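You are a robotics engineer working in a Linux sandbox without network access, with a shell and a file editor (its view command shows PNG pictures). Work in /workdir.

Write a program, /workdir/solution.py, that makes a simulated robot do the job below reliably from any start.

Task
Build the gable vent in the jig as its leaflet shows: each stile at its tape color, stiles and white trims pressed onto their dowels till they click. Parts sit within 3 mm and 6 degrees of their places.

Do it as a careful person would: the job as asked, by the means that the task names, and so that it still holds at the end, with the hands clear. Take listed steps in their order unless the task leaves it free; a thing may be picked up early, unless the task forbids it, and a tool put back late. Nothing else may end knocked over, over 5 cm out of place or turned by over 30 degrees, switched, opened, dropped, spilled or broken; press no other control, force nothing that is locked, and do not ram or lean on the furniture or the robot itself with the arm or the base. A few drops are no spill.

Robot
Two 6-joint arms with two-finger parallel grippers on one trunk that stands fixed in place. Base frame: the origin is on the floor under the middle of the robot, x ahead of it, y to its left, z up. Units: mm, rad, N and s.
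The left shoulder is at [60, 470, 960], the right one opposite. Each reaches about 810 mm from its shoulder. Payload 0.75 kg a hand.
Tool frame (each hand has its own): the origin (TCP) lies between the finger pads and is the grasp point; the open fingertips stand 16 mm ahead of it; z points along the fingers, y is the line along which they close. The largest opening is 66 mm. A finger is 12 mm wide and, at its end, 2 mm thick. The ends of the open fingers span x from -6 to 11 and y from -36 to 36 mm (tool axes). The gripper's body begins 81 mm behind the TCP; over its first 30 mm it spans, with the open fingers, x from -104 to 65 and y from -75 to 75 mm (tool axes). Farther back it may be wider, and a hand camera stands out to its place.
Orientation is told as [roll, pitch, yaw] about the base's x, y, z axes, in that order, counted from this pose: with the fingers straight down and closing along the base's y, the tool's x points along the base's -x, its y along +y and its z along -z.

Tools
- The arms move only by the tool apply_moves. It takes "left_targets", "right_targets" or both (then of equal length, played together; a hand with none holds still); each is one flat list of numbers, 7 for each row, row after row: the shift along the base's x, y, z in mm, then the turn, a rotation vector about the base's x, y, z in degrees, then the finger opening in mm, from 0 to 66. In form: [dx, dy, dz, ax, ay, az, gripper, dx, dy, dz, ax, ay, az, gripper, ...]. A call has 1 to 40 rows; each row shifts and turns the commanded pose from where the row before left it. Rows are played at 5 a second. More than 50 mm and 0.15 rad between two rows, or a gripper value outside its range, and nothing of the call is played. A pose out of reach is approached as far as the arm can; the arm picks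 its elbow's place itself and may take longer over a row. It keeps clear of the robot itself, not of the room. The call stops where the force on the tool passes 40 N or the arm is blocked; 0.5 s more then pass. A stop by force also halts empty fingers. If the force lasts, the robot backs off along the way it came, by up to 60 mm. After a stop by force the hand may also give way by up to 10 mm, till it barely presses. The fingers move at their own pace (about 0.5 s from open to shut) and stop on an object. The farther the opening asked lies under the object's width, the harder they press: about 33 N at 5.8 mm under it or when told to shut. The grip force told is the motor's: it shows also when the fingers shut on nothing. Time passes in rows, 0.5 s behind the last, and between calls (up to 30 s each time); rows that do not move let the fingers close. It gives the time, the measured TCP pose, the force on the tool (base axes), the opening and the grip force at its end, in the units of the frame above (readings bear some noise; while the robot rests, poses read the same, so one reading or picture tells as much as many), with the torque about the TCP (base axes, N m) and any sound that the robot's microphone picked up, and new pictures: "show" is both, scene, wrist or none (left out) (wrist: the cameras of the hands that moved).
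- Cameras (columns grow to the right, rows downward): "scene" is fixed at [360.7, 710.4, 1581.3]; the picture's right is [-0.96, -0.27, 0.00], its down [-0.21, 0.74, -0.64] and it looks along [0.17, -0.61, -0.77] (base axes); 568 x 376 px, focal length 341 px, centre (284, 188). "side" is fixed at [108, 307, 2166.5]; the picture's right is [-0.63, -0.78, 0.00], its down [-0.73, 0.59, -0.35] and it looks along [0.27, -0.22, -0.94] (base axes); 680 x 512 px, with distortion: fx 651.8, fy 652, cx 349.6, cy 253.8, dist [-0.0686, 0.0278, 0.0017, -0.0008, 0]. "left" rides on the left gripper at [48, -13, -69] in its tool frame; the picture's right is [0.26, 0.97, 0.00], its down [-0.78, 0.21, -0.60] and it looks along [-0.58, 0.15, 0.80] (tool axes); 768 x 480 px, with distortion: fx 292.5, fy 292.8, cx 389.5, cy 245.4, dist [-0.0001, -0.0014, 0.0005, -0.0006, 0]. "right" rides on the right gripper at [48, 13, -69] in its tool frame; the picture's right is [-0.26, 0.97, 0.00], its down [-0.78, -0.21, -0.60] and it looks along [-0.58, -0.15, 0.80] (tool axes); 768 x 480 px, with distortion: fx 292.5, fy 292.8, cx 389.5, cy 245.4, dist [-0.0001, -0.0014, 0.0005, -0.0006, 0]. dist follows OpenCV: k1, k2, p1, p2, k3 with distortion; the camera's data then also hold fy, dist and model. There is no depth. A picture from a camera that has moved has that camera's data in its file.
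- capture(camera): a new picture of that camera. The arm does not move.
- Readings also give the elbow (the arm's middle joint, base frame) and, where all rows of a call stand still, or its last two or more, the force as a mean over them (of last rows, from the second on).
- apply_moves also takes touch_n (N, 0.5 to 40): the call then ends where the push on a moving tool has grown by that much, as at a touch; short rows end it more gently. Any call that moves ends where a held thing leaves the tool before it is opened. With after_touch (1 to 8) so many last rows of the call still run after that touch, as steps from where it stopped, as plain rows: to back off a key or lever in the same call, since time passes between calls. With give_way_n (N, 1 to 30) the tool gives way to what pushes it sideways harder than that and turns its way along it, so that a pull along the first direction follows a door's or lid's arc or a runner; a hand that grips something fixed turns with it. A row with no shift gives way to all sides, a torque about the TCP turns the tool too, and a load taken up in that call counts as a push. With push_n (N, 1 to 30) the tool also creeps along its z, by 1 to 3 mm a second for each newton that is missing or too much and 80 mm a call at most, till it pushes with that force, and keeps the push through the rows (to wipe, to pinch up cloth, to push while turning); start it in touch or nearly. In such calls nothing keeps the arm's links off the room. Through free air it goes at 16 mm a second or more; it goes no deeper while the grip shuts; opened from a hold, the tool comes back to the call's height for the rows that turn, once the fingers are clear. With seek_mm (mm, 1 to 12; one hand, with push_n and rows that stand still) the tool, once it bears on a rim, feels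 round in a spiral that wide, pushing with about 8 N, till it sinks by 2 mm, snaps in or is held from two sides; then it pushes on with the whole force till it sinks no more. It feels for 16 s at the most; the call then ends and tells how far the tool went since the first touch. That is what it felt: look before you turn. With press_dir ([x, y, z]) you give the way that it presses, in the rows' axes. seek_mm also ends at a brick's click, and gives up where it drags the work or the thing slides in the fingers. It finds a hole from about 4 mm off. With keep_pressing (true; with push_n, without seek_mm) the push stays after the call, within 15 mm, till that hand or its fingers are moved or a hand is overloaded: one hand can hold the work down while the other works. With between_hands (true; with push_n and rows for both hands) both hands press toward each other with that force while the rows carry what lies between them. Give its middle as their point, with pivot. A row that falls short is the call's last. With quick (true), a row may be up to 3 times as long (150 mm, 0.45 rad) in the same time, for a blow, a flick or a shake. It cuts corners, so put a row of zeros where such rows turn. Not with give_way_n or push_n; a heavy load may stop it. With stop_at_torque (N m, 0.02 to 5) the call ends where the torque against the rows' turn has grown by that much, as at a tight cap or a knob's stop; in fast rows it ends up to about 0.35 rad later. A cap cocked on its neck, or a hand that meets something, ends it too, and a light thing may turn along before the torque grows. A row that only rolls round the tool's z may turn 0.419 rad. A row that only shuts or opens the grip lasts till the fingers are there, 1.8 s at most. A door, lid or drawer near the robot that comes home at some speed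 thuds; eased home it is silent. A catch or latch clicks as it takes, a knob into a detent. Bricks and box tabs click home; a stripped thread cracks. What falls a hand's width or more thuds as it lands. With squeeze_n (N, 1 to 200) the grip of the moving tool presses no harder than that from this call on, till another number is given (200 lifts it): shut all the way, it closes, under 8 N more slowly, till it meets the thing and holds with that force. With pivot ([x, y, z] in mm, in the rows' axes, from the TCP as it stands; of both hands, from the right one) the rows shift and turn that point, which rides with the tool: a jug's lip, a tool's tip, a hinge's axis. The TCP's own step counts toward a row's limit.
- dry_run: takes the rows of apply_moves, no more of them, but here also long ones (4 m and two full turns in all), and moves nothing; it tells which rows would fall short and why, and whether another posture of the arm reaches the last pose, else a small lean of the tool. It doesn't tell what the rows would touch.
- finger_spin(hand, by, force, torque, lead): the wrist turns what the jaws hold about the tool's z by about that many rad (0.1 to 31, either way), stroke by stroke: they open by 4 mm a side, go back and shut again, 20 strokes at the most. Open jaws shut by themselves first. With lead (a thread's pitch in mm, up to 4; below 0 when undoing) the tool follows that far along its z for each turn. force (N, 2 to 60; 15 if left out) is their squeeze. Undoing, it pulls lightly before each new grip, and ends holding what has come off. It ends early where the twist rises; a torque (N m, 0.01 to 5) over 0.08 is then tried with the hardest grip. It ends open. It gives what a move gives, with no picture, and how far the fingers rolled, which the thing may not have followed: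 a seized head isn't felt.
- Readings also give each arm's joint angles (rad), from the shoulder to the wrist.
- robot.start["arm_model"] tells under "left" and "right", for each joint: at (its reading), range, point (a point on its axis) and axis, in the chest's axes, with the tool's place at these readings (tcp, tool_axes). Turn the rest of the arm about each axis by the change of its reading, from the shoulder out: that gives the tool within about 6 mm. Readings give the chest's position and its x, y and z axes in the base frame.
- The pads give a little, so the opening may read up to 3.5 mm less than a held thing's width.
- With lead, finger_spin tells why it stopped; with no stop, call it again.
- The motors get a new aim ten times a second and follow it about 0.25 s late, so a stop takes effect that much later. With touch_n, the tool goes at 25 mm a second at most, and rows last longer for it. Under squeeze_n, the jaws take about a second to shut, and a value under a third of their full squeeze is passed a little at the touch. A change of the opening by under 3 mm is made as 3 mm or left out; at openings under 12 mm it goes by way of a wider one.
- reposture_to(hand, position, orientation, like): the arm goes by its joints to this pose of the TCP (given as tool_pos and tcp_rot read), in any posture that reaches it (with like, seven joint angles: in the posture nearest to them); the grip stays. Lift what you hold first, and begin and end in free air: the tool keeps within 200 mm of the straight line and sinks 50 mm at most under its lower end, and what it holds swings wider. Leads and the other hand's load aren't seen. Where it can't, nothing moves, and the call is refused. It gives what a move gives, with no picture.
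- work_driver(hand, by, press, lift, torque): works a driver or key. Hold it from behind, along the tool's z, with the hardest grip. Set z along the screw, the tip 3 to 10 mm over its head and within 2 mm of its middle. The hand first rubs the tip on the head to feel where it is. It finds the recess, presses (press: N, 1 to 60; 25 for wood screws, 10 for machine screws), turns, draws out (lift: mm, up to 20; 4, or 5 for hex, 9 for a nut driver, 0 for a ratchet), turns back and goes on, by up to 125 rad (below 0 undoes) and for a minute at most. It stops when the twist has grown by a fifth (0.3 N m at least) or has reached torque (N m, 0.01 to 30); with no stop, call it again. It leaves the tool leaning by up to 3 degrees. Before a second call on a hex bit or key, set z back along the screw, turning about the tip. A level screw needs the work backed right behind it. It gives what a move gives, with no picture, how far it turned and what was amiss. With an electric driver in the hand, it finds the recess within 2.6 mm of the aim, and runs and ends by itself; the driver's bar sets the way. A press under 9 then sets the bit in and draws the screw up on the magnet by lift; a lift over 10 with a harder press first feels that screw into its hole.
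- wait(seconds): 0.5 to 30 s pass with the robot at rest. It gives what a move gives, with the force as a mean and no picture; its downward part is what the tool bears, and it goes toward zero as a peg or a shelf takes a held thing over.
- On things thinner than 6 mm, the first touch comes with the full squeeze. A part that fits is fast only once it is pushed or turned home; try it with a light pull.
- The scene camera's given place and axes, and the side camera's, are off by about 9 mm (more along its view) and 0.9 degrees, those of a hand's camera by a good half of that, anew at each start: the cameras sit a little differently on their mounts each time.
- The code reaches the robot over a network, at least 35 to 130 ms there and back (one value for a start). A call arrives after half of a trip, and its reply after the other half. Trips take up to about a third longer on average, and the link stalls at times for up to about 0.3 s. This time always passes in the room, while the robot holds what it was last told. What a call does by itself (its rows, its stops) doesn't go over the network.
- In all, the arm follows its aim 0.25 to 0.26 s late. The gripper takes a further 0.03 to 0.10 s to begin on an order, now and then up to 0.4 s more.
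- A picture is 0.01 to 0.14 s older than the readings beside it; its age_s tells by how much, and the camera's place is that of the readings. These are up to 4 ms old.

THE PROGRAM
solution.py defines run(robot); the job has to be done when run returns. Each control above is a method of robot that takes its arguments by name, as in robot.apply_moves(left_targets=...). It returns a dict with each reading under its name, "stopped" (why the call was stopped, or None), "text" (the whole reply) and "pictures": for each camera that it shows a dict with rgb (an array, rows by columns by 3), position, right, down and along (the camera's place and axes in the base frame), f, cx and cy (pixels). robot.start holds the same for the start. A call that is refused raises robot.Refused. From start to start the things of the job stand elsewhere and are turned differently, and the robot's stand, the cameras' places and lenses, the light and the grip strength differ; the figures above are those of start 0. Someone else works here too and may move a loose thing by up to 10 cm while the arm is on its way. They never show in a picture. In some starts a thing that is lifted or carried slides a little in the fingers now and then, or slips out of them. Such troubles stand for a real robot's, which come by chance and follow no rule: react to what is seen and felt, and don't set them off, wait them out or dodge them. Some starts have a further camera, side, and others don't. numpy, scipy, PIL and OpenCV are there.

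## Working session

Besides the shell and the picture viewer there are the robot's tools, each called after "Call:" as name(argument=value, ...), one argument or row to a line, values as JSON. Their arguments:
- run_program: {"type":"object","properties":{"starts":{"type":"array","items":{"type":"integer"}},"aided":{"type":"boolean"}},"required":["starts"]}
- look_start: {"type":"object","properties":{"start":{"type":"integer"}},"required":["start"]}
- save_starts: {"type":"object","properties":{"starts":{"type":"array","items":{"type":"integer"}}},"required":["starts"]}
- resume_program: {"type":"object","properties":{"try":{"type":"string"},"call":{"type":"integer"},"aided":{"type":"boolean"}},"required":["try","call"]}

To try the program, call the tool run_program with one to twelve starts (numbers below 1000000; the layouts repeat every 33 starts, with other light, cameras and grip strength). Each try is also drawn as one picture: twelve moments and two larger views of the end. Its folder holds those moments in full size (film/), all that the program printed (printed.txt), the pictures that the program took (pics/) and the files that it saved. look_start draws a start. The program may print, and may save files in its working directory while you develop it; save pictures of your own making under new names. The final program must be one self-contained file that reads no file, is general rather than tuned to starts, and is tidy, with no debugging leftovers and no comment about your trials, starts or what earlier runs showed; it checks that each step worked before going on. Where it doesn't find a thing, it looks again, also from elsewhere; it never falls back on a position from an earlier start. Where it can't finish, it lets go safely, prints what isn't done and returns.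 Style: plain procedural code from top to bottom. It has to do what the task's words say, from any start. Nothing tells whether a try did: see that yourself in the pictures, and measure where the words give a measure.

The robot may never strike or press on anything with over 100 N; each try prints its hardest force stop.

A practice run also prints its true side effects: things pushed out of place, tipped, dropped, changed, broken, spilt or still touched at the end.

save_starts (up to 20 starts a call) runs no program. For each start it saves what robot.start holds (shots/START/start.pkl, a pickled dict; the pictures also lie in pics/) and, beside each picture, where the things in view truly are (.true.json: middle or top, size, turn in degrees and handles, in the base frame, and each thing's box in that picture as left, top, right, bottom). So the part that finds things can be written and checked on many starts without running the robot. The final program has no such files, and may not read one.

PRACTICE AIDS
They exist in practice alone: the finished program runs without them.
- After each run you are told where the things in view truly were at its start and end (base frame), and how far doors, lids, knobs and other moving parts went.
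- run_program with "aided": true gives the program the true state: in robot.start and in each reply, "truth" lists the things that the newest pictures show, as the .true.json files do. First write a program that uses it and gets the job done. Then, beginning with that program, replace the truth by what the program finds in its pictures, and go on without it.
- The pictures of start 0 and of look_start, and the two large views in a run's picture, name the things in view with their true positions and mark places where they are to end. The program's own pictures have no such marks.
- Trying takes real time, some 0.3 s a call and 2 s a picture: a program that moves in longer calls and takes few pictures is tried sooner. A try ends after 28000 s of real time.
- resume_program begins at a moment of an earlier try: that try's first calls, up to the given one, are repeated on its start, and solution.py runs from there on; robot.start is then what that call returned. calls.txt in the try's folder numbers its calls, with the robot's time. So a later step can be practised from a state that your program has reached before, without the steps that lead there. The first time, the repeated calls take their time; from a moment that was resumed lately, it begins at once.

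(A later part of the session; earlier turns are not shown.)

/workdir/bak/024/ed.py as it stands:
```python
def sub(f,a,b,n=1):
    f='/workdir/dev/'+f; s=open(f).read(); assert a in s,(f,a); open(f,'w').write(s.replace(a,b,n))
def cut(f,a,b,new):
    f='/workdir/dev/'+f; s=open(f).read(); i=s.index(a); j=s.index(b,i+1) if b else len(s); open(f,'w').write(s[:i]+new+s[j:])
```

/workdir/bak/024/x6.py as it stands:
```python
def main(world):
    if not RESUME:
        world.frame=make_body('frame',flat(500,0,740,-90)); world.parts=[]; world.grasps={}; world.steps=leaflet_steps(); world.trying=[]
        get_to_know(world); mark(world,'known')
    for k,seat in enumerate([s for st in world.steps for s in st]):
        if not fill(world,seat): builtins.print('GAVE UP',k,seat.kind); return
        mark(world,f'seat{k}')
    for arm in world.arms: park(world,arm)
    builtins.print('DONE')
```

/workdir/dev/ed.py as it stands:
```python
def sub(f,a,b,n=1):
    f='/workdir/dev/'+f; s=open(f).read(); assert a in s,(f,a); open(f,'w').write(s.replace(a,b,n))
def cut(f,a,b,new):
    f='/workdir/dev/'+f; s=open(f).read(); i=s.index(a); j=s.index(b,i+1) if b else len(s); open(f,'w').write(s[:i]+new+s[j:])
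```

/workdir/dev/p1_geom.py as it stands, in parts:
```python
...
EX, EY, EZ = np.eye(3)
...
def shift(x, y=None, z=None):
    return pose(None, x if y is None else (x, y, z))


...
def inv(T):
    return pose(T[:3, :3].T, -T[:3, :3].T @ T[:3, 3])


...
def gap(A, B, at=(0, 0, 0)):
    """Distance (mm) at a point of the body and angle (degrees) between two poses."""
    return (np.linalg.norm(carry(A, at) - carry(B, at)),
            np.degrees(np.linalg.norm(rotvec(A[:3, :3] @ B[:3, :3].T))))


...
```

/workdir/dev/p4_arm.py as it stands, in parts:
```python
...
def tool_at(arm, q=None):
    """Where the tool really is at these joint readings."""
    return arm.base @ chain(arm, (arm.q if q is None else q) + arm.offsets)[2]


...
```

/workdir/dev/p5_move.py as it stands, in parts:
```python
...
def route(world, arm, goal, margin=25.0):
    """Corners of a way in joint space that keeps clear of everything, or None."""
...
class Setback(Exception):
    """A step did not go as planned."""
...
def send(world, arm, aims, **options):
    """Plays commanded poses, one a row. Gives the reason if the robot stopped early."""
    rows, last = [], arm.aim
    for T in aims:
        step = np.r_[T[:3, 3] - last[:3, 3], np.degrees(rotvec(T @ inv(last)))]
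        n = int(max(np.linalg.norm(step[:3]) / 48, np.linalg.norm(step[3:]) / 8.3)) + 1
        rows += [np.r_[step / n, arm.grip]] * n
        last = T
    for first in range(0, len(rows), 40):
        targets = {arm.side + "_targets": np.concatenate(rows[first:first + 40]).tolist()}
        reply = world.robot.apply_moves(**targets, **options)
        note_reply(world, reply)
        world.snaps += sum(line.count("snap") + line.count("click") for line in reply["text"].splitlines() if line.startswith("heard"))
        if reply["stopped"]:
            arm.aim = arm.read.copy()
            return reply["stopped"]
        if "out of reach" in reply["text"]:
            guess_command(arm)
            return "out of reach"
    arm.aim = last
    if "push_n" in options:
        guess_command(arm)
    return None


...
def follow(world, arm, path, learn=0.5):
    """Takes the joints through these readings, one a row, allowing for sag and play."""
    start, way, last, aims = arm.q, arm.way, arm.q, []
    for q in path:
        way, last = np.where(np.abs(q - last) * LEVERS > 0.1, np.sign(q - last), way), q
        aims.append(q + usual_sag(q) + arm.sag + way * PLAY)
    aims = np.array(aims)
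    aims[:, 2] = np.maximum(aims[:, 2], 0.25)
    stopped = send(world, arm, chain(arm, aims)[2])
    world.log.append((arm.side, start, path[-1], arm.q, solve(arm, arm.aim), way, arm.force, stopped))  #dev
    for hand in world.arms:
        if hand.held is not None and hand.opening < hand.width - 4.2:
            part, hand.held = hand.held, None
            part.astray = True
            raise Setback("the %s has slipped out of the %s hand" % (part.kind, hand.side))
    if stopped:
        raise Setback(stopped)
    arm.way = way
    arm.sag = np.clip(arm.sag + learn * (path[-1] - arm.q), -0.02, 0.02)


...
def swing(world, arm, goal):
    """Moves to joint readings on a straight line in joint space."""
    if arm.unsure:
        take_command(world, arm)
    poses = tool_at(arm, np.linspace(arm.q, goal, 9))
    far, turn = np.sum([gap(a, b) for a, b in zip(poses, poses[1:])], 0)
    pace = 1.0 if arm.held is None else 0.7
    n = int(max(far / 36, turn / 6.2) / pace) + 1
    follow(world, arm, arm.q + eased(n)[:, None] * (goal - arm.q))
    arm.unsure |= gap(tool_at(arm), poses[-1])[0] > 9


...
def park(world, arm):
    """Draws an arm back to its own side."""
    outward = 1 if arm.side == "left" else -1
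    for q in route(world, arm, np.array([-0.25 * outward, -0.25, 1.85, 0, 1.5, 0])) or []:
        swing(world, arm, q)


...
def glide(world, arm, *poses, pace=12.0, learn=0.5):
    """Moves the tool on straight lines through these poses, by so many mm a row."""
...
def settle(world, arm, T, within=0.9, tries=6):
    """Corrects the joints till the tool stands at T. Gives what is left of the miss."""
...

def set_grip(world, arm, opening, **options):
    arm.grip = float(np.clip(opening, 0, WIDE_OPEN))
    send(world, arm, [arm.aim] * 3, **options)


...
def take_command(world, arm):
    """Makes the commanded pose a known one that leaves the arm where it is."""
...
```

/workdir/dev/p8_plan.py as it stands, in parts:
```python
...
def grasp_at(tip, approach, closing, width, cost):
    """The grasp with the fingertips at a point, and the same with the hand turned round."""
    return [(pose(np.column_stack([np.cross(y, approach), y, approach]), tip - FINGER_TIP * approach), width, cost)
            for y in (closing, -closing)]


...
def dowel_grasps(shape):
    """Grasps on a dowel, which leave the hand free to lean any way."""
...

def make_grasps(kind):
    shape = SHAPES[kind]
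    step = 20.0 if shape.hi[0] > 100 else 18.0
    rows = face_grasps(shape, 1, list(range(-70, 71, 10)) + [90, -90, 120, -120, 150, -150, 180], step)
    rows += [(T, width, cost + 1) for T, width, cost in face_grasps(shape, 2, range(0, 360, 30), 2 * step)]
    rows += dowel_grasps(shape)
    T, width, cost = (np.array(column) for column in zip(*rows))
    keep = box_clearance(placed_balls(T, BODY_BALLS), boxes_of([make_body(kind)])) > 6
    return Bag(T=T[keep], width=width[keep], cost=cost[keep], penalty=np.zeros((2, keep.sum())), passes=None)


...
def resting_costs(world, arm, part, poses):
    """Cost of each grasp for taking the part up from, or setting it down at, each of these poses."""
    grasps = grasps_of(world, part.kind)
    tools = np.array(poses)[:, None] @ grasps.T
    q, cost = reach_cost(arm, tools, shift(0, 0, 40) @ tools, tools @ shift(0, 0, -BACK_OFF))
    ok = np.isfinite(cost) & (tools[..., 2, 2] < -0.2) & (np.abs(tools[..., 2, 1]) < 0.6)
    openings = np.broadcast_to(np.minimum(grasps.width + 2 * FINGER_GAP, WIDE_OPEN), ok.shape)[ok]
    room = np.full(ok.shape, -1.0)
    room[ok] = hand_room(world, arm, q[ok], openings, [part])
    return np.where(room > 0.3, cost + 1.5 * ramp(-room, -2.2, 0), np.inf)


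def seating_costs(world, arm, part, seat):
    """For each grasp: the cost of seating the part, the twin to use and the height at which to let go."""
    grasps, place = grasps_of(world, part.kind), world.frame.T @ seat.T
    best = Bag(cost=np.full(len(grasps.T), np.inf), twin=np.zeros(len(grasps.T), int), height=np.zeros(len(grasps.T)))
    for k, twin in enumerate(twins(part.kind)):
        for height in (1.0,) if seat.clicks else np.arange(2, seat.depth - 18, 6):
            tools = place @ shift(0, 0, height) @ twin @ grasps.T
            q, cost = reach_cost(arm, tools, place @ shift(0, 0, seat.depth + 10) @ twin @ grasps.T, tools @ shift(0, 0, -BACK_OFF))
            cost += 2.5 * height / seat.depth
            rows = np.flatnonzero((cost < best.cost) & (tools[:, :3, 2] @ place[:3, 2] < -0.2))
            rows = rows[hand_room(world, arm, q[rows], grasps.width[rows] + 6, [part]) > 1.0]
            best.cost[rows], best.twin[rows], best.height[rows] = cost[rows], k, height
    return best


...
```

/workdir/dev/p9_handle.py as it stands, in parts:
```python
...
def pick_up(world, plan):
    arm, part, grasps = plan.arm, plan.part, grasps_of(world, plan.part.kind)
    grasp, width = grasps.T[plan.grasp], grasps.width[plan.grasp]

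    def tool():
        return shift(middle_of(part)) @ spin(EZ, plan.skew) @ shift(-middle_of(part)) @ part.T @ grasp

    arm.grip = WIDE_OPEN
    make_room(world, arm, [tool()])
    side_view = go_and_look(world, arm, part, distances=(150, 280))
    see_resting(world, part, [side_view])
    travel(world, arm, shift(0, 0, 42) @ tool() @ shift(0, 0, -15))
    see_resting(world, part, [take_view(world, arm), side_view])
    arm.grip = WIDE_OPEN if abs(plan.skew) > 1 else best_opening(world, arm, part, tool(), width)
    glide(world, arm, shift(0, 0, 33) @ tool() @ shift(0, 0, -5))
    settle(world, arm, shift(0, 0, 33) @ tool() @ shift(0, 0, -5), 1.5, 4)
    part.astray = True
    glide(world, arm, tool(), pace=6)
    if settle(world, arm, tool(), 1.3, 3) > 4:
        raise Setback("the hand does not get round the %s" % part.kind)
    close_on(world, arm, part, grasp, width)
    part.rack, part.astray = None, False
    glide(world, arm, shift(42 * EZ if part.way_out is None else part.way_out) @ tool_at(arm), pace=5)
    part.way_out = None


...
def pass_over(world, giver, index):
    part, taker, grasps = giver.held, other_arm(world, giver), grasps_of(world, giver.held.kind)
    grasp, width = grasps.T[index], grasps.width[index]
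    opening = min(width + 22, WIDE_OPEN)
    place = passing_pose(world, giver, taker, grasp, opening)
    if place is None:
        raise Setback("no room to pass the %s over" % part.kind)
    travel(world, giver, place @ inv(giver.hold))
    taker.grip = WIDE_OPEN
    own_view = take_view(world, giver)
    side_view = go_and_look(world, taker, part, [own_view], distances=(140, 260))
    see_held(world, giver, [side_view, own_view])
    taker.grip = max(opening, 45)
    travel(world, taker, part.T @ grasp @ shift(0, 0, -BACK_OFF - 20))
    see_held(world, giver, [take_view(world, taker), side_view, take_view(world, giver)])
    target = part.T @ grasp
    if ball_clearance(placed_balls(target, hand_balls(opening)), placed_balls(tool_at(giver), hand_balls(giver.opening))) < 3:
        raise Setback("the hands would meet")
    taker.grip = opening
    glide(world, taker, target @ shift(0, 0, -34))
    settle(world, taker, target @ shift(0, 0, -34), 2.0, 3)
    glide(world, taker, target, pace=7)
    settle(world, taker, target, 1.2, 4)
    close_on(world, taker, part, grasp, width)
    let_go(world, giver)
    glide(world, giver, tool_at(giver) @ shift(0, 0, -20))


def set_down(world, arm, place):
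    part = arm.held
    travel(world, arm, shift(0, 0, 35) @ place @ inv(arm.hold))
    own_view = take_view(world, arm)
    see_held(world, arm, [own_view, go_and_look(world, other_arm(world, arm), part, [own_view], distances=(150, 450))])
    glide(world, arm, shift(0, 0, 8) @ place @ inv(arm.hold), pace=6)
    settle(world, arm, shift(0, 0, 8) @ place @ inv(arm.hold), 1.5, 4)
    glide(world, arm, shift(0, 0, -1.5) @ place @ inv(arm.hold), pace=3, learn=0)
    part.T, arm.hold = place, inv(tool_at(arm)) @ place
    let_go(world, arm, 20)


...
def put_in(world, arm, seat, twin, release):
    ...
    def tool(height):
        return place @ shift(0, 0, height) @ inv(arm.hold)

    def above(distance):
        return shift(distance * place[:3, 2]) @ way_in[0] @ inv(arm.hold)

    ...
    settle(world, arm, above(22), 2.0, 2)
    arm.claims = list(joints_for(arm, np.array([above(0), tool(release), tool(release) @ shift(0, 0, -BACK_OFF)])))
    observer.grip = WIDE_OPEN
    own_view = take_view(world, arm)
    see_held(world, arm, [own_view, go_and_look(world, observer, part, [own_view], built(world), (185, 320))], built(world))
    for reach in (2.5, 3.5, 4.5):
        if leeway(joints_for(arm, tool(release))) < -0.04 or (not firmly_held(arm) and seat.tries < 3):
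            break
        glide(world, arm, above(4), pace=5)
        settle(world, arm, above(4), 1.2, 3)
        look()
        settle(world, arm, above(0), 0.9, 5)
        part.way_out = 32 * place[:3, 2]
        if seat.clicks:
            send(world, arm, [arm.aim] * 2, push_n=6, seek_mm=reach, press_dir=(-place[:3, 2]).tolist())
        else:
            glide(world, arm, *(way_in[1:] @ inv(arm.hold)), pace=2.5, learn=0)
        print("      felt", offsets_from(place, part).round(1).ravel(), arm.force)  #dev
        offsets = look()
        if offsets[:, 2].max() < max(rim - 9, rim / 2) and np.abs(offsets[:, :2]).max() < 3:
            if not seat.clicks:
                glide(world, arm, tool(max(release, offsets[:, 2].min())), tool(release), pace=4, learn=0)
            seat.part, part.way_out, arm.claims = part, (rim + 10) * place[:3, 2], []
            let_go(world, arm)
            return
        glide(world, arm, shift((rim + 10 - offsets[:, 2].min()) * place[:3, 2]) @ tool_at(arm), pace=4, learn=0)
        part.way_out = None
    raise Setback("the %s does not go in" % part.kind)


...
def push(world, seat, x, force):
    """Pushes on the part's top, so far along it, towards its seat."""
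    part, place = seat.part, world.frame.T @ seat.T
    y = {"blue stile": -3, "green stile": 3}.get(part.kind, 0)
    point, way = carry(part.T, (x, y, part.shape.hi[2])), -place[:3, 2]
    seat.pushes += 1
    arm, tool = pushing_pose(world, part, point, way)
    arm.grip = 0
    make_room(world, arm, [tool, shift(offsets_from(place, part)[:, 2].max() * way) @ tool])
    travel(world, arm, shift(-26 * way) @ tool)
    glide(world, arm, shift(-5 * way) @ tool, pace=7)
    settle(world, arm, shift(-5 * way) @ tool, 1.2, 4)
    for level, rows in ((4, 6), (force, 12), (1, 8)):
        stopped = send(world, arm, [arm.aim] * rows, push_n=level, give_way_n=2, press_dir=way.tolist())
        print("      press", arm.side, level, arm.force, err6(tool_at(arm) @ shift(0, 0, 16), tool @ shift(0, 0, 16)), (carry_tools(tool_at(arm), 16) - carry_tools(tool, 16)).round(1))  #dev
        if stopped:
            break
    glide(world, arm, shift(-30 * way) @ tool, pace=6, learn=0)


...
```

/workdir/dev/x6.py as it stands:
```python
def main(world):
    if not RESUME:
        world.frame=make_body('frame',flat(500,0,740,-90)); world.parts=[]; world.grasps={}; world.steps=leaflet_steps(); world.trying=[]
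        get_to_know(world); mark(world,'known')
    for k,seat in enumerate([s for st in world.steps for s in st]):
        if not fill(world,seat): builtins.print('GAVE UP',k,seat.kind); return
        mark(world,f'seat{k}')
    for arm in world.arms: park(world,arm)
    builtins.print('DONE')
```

```bash
cd /workdir; cat tmp/t26.py | cut -c1-240; python3 - <<'E'
exec(open('dev/ed.py').read())
sub('p5_move.py','''            arm.aim = arm.read.copy()
            return''','''            arm.aim, arm.unsure = arm.read.copy(), True
            return''')
sub('p5_move.py','arm.unsure |= gap(tool_at(arm), poses[-1])[0] > 9','arm.unsure |= gap(tool_at(arm), poses[-1])[0] > 9 or np.abs(arm.q - goal).max() > 0.035')
sub('p5_move.py','def set_grip','''def hover(world, arm, T, within=1.2, pace=8.0):
    """Glides to a pose in free air and makes sure that the tool has got there."""
    for _ in range(2):
        if arm.unsure:
            take_command(world, arm)
        glide(world, arm, T, pace=pace)
        if settle(world, arm, T, within, 4) < within + 1.5:
            return
        arm.unsure = True
    raise Setback("the %s hand does not get to its place" % arm.side)


def set_grip''')
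sub('p5_move.py','hand.opening < hand.width - 4.2:','hand.opening < min(hand.width, np.min(hand.held.shape.hi - hand.held.shape.lo)) - 4.2:')
sub('p5_move.py','''    for q in route(world, arm, np.array([-0.25 * outward, -0.25, 1.85, 0, 1.5, 0])) or []:
''','''    rest = np.array([-0.25 * outward, -0.25, 1.85, 0, 1.5, 0])
    for q in route(world, arm, rest) or route(world, arm, rest, 10.0) or []:
''')
sub('p9_handle.py','''    glide(world, arm, shift(0, 0, 33) @ tool() @ shift(0, 0, -5))
    settle(world, arm, shift(0, 0, 33) @ tool() @ shift(0, 0, -5), 1.5, 4)
''','''    hover(world, arm, shift(0, 0, 33) @ tool() @ shift(0, 0, -5), 1.5)
''')
sub('p9_handle.py','''    glide(world, taker, target @ shift(0, 0, -34))
    settle(world, taker, target @ shift(0, 0, -34), 2.0, 3)
''','''    hover(world, taker, target @ shift(0, 0, -34), 2.0)
''')
sub('p9_handle.py','''    glide(world, arm, shift(0, 0, 8) @ place @ inv(arm.hold), pace=6)
    settle(world, arm, shift(0, 0, 8) @ place @ inv(arm.hold), 1.5, 4)
''','''    hover(world, arm, shift(0, 0, 8) @ place @ inv(arm.hold), 1.5)
''')
sub('p9_handle.py','''        glide(world, arm, above(4), pace=5)
        settle(world, arm, above(4), 1.2, 3)
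''','''        hover(world, arm, above(4), pace=5)
''')
sub('p9_handle.py','''    glide(world, arm, shift(-5 * way) @ tool, pace=7)
    settle(world, arm, shift(-5 * way) @ tool, 1.2, 4)
''','''    hover(world, arm, shift(-5 * way) @ tool)
''')
sub('p9_handle.py','(rim + 10 - offsets[:, 2].min()) * place[:3, 2]','(rim + 14 - offsets[:, 2].min()) * place[:3, 2]')
sub('p8_plan.py','def make_grasps','''def edge_grasps(shape):
    """Grasps across the diagonal between two long edges, with which the hand leans sideways too."""
    size, middle, rows = shape.hi - shape.lo, (shape.lo + shape.hi) / 2, []
    for roll in np.radians([-32, -24, 24, 32]):
        closing, inward = np.array([0, np.cos(roll), np.sin(roll)]), np.array([0, np.sin(roll), -np.cos(roll)])
        past = abs(np.sign(closing) * size @ inward) / 2 + 5
        for lean in np.radians([-55, -40, -20, 20, 40, 55]):
            approach = np.cos(lean) * inward + np.sin(lean) * EX
            for x in np.arange(-80, 81, 20):
                if abs(x) < size[0] / 2 - 20:
                    tip = middle + x * EX + (past / np.cos(lean) + 5 * np.tan(abs(lean))) * approach
                    rows += grasp_at(tip, approach, closing, np.abs(closing) @ size, 2 + (x / 45) ** 2 + 10 * (abs(roll) - 0.42))
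    return rows


def make_grasps''')
sub('p8_plan.py','''    rows += dowel_grasps(shape)
''','''    rows += dowel_grasps(shape) + (edge_grasps(shape) if kind == "long trim" else [])
''')
sub('p8_plan.py','for height in (1.0,) if seat.clicks else','for height in (1.0, 4.0) if seat.clicks else')
sub('p8_plan.py','''    return Bag(T=T[keep], width=width[keep], cost=cost[keep],''','''    return Bag(T=T[keep], width=width[keep], cost=cost[keep], on_edges=(np.abs(T[keep, 1, 1] * T[keep, 2, 1]) > 0.1),''')
sub('p8_plan.py','''(np.abs(tools[..., 2, 1]) < 0.6)
''','''(np.abs(tools[..., 2, 1]) < 0.6) & ~grasps.on_edges
''')
E
```

```text
exec(open('/workdir/dev/env.py').read())
NAMES={'screen frame':'frame','blue taped stile':'blue stile','green taped stile':'green stile','cedar slat':'slat','slat rack':'rack','gable vent leaflet':'leaflet'}
sys.path.insert(0,'/workdir/dev'); from layouts import layout
def true_world(s):
    d=ld(f'/workdir/shots/{s}/start.pkl'); W=Bag(arms=[make_arm(h,d) for h in('left','right')],dice=np.random.default_rng(0),grasps={},parts=[])
    W.fixtures=[make_zone((-400,180,-620,620,500,875),*[(-10,130,y-70,y+70,800,1010) for y in(-470,470)])]
    L=layout(s) if s!=30 else ld('/workdir/runs/017_start63/surveyed.pkl').truth
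    for t in L:
        k=NAMES.get(t['name'],t['name']); b=make_body(k,flat(*t['centre'][:2],t['foot_top_z'][0],t['yaw'])@shift(0,-96.5*(k=='leaflet'),0))
        (W.fixtures if k in('frame','rack','leaflet') else W.parts).append(b)
        if k=='frame': W.frame=b
        if k in('slat','end board'): b.rack=True
    return W
def gtxt(G,g):
    T=G.T[g]; tip=carry(T,(0,0,8)); return f"w{G.width[g]:.0f}x{tip[0]:.0f}a{np.degrees(np.arctan2(T[0,2],-T[2,2])):.0f}"
if __name__=='__main__':
  for s in map(int,sys.argv[2:]):
    W=true_world(s); t=time.time(); out=[]
    for step in leaflet_steps():
        for seat in step:
            P=[p for p in W.parts if p.kind==seat.kind and not p.placed]
            for tab in (False,True):
                ways=plan_ways(W,P[0],seat,tab); pk=plan_pick(W,P,ways)
                if pk.cost<12: break
            G=W.grasps[seat.kind]; p=P[0]
            if np.isfinite(pk.cost):
                p=pk.part; a=W.arms.index(pk.arm); g=pk.grasp; txt='LR'[a]+gtxt(G,g)+(f's{pk.skew:.0f}' if abs(pk.skew)>1 else ''); short='LR'[a]+'d'*int(G.width[g]==6)+'s'*int(abs(pk.skew)>1)
                while ways.move[a,g]!='seat':
                    if ways.move[a,g]=='pass': a,g=1-a,ways.choice[a,g]; txt+='>'; short+='>'
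                    else:
                        p.T=ways.places[ways.choice[a,g]]; p.rack=None; k=plan_pick(W,[p],ways); a,g=W.arms.index(k.arm),k.grasp; txt+='_'; short+='_'
                    txt+='LR'[a]+gtxt(G,g); short+='LR'[a]+'d'*int(G.width[g]==6)
                txt+=f'h{ways.seating[a].height[g]:.0f}'
            else: txt=short='NOSEAT' if not np.isfinite(ways.cost).any() else 'NOPICK'
            out.append(f'{seat.kind[:2]} {pk.cost:.0f} {txt}' if sys.argv[1]=='v' else f'{short}{pk.cost:.0f}' if pk.cost>=8 else '.')
            p.T=W.frame.T@seat.T; p.placed=True
    print(s,W.frame.T[:2,3],round(time.time()-t),'s',*out,sep=' | ' if sys.argv[1]=='v' else ' ')
  if sys.argv[1]=='v': print({k:len(g.T) for k,g in W.grasps.items()})
```

```bash
cd /workdir; ls dev tmp | head -100; wc -l dev/p*.py dev/x6.py dev/xlib.py
```

```text
dev:
dbg.py
ed.py
env.py
exp1.py
exp2.py
exp3.py
exp4.py
exp5.py
explib.py
kin.py
layouts.py
lg.sh
meas.py
mk.sh
mock.py
mont.py
p1_geom.py
p2_shapes.py
p3_vision.py
p4_arm.py
p5_move.py
p6_look.py
p7_find.py
p8_plan.py
p9_handle.py
rs.sh
sm.sh
x1.py
x2.py
x3.py
x4.py
x5.py
x6.py
x7.py
x8.py
xlib.py

tmp:
a.jpg
a.png
armdata.pkl
b.jpg
b.png
b0.png
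b4.png
b8.png
jl.py
m.jpg
m1.py
m2.py
mock2
mock7
p0.txt
p1.txt
t1.py
t10.py
t11.py
t12.py
t13.py
t2.py
t20.py
t21.py
t22.py
t23.py
t24.py
t25.py
t26.py
t27.py
t3.py
t30.py
t31.py
t32.py
t4.py
t5.py
t6.py
t7.py
t8.py
    66 dev/p1_geom.py
   163 dev/p2_shapes.py
   226 dev/p3_vision.py
   138 dev/p4_arm.py
   318 dev/p5_move.py
   191 dev/p6_look.py
   333 dev/p7_find.py
   252 dev/p8_plan.py
   453 dev/p9_handle.py
     9 dev/x6.py
    78 dev/xlib.py
  2227 total
```

```bash
cd /workdir; cat dev/p1_geom.py dev/p2_shapes.py
```

```text
from types import SimpleNamespace as Bag

import cv2
import numpy as np
from scipy.optimize import least_squares
from scipy.spatial import ConvexHull
from scipy.spatial.transform import Rotation

# ---------------------------------------------------------------- poses (4 x 4, mm)

EX, EY, EZ = np.eye(3)


def unit(v):
    v = np.asarray(v, float)
    return v / np.maximum(np.linalg.norm(v, axis=-1, keepdims=True), 1e-12)


def pose(R=None, p=(0, 0, 0)):
    T = np.eye(4)
    if R is not None:
        T[:3, :3] = R
    T[:3, 3] = p
    return T


def shift(x, y=None, z=None):
    return pose(None, x if y is None else (x, y, z))


def spin(axis, degrees):
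    return pose(cv2.Rodrigues(unit(axis) * np.radians(degrees))[0])


def inv(T):
    return pose(T[:3, :3].T, -T[:3, :3].T @ T[:3, 3])


def carry(T, points):
    return np.asarray(points, float) @ T[:3, :3].T + T[:3, 3]


def rotvec(R):
    return Rotation.from_matrix(R[:3, :3]).as_rotvec()


def nudged(T, step, about):
    """T turned by step[3:] (rad) about a point and shifted by step[:3]."""
    R = cv2.Rodrigues(np.asarray(step[3:], float))[0]
    return pose(R, about - R @ about + step[:3]) @ T


def gap(A, B, at=(0, 0, 0)):
    """Distance (mm) at a point of the body and angle (degrees) between two poses."""
    return (np.linalg.norm(carry(A, at) - carry(B, at)),
            np.degrees(np.linalg.norm(rotvec(A[:3, :3] @ B[:3, :3].T))))


def heading(T):
    return np.degrees(np.arctan2(T[1, 0], T[0, 0]))


def flat(x, y, z, yaw):
    return shift(x, y, z) @ spin(EZ, yaw)


# ---------------------------------------------------------------- shapes of the parts
# Each part has its origin in the middle of its underside, x along its length and z up.

WOOD, WHITE, BLUE, GREEN, PINE, DARK = range(6)
TABLE_Z = 740.0
FRAME_H = 12.0
STILE_H = 44.0
DOWEL_H = 10.0
SLAT_LEAN = 40.0
SLOT_X = (-60.0, -20.0, 20.0, 60.0, 100.0)
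END_SLOT_X = 119.0
SLOT_BACK = 74.0
DOWEL_Y = 82.0


def box(x0, x1, y0, y1, z0, z1):
    return np.array([(x, y, z) for x in (x0, x1) for y in (y0, y1) for z in (z0, z1)], float)


def dowel(x, y, z, height=DOWEL_H):
    a = np.radians(np.arange(0, 360, 30))
    rings = ((3.0, z), (3.0, z + height - 1.2), (2.0, z + height))
    return np.array([(x + r * np.cos(t), y + r * np.sin(t), h) for r, h in rings for t in a])


def faces_of(points):
    eq = ConvexHull(points).equations
    return eq[np.unique(np.round(eq, 3) + 0.0, axis=0, return_index=True)[1]]


def inside(planes, points):
    return ((points @ planes[..., :3].transpose(0, 2, 1) + planes[:, None, :, 3]).max(2) < 0).any(0)


def build_shape(blocks, tapes=(), hidden=(), bevel=0.0):
    """Convex blocks (points, stuff) become points along the edges that a camera can see.

    Tapes are flat patches (corners, normal, stuff); hidden blocks only hide edges."""
    solids = [faces_of(p) for p, _ in blocks] + [faces_of(p) for p in hidden]
    most = max(len(f) for f in solids)
    planes = np.array([np.vstack([f] + [f[:1]] * (most - len(f))) for f in solids])
    rows = []

    def line(a, b, n1, n2, stuff, radius):
        n = max(1, int(round(np.linalg.norm(b - a) / 2.0)))
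        for t in (np.arange(n) + 0.5) / n:
            rows.append(np.r_[a + t * (b - a), unit(b - a), n1, n2, stuff, radius])

    for (points, stuff), faces in zip(blocks, solids):
        on = np.abs(points @ faces[:, :3].T + faces[:, 3]) < 1e-2
        for i in range(len(faces)):
            for j in range(i):
                ends = points[on[:, i] & on[:, j]]
                if len(ends) == 2:
                    line(*ends, faces[i, :3], faces[j, :3], stuff, 0.0 if stuff == PINE else bevel)
    r = np.array(rows)
    n1, n2 = r[:, 6:9], r[:, 9:12]
    bend = (n1 * n2).sum(1, keepdims=True)
    off1, off2 = unit(n2 - bend * n1), unit(n1 - bend * n2)
    buried = np.zeros(len(r), bool)
    for n, off in ((n1, off1), (n2, off2)):
        buried |= inside(planes, r[:, :3] + 0.1 * n - 0.3 * off)
    rows = list(r[~buried])
    for corners, normal, stuff in tapes:
        corners = np.array(corners, float)
        for a, b in zip(corners, np.roll(corners, -1, 0)):
            out = unit(np.cross(b - a, normal))
            out *= np.sign(out @ (a - corners.mean(0)))
            line(a + 0.1 * normal, b + 0.1 * normal, normal, out, stuff, 0.0)
    r = np.array(rows)
    corners = np.vstack([p for p, stuff in blocks if stuff != PINE])
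    return Bag(planes=planes, at=r[:, :3], along=r[:, 3:6], n1=r[:, 6:9], n2=r[:, 9:12],
               stuff=r[:, 12].astype(int), bevel=r[:, 13], lo=corners.min(0), hi=corners.max(0),
               material=blocks[0][1], blocks=[p for p, stuff in blocks if stuff != PINE],
               boxes=[(corners.min(0), corners.max(0))] + [(p.min(0), p.max(0)) for p, stuff in blocks if stuff == PINE])


def patch(x0, x1, y0, y1, z):
    return [(x0, y0, z), (x1, y0, z), (x1, y1, z), (x0, y1, z)]


def frame_shape():
    blocks = [(box(-150, 150, *y, 0, FRAME_H), WOOD) for y in ((-105, -66), (66, 105))]
    blocks += [(box(*x, -66, 66, 0, FRAME_H), WOOD) for x in ((-150, -110), (110, 150))]
    blocks += [(dowel(x, y, FRAME_H, 14.0), PINE) for x in (-100, 60) for y in (-DOWEL_Y, DOWEL_Y)]
    hidden = [box(-110.2, 110.2, -66.2, 66.2, 0, FRAME_H - 6)]
    for sx in (-1, 1):
        for sy in (-1, 1):
            hidden.append(box(sx * 110, sx * 167, sy * 104.9, sy * 122, -1, 10))
            hidden.append(box(sx * 149.9, sx * 167, sy * 68, sy * 122, -1, 10))
    tapes = [(patch(-45, 5, s * 80, s * 103, FRAME_H), EZ, c) for s, c in ((-1, BLUE), (1, GREEN))]
    return build_shape(blocks, tapes, hidden, bevel=0.8)


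def stile_shape(colour):
    """The slots face +y on the blue stile and -y on the green one."""
    s = 1 if colour == BLUE else -1
    slope = np.tan(np.radians(SLAT_LEAN))
    walls = [[(-135, 0), (-135, 44)]]
    for x, half, lean, flare in ([(-END_SLOT_X, 6.5, 0, 2.0)] + [(x, 5.85, slope, 2.6) for x in SLOT_X]
                                 + [(END_SLOT_X, 6.5, 0, 2.0)]):
        for side in (-1, 1):
            foot = x + side * half
            walls.append([(foot, 0), (foot - 40 * lean, 40), (foot - 44 * lean + side * flare, 44)])
    walls.append([(135, 0), (135, 44)])
    blocks = [(box(-135, 135, -11 * s, 5 * s, 0, STILE_H), WOOD)]
    for left, right in zip(walls[::2], walls[1::2]):
        blocks.append((np.array([(x, y * s, z) for x, z in left + right for y in (5, 11)], float), WOOD))
    blocks += [(dowel(x, -3 * s, STILE_H), PINE) for x in (-80, 80)]
    side = [(x, -11 * s, z) for x, z in ((-45, 21), (5, 21), (5, 43), (-45, 43))]
    tapes = [(patch(-45, 5, -10.5 * s, 4.5 * s, STILE_H), EZ, colour), (side, -s * EY, colour)]
    return build_shape(blocks, tapes)


def plain_shape(length, width, height, stuff, dowels=()):
    blocks = [(box(-length / 2, length / 2, -width / 2, width / 2, 0, height), stuff)]
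    return build_shape(blocks + [(dowel(x, 0, height), PINE) for x in dowels], bevel=0.8)


def rack_shape():
    blocks = [(box(-55, 55, -125, 125, 0, 6), WOOD)]
    for x in (-42, 42):
        blocks += [(box(x - 6, x + 6, max(y - 12, -125), min(y + 12, 125), 6, 20), WOOD) for y in range(-119, 120, 34)]
    return build_shape(blocks)


def leaflet_shape():
    """The printed sheet leans back; its origin is the middle of its lower edge."""
    shape = build_shape([(np.array([(x, y + d, z) for x in (-210, 210) for y, z in ((0, 2), (151, 264)) for d in (0, 3)]), WHITE)])
    shape.boxes = [(np.array([-210, 0.57 * z, 0]), np.array([210, 195, z + 38])) for z in range(0, 230, 38)]
    return shape


SHAPES = {
    "rack": rack_shape(),
    "leaflet": leaflet_shape(),
    "frame": frame_shape(),
    "blue stile": stile_shape(BLUE),
    "green stile": stile_shape(GREEN),
    "end board": plain_shape(147, 12, 44, WOOD, (-35, 35)),
    "slat": plain_shape(146, 8, 49, WOOD),
    "long trim": plain_shape(278, 40, 18, WHITE),
    "short trim": plain_shape(122, 40, 18, WHITE),
}


def make_body(kind, T=None):
    return Bag(kind=kind, shape=SHAPES[kind], T=np.eye(4) if T is None else T.copy(), solid=True, placed=False,
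               astray=False, rack=None, way_out=None)


def make_zone(*boxes):
    """A room to keep out of, given as (x0, x1, y0, y1, z0, z1) boxes."""
    return Bag(kind="zone", T=np.eye(4), solid=False,
               shape=Bag(boxes=[(np.array(b[::2], float), np.array(b[1::2], float)) for b in boxes]))


def corners_of(body):
    return carry(body.T, box(*np.column_stack([body.shape.lo, body.shape.hi]).ravel()))


def middle_of(body):
    return carry(body.T, (body.shape.lo + body.shape.hi) / 2)
```

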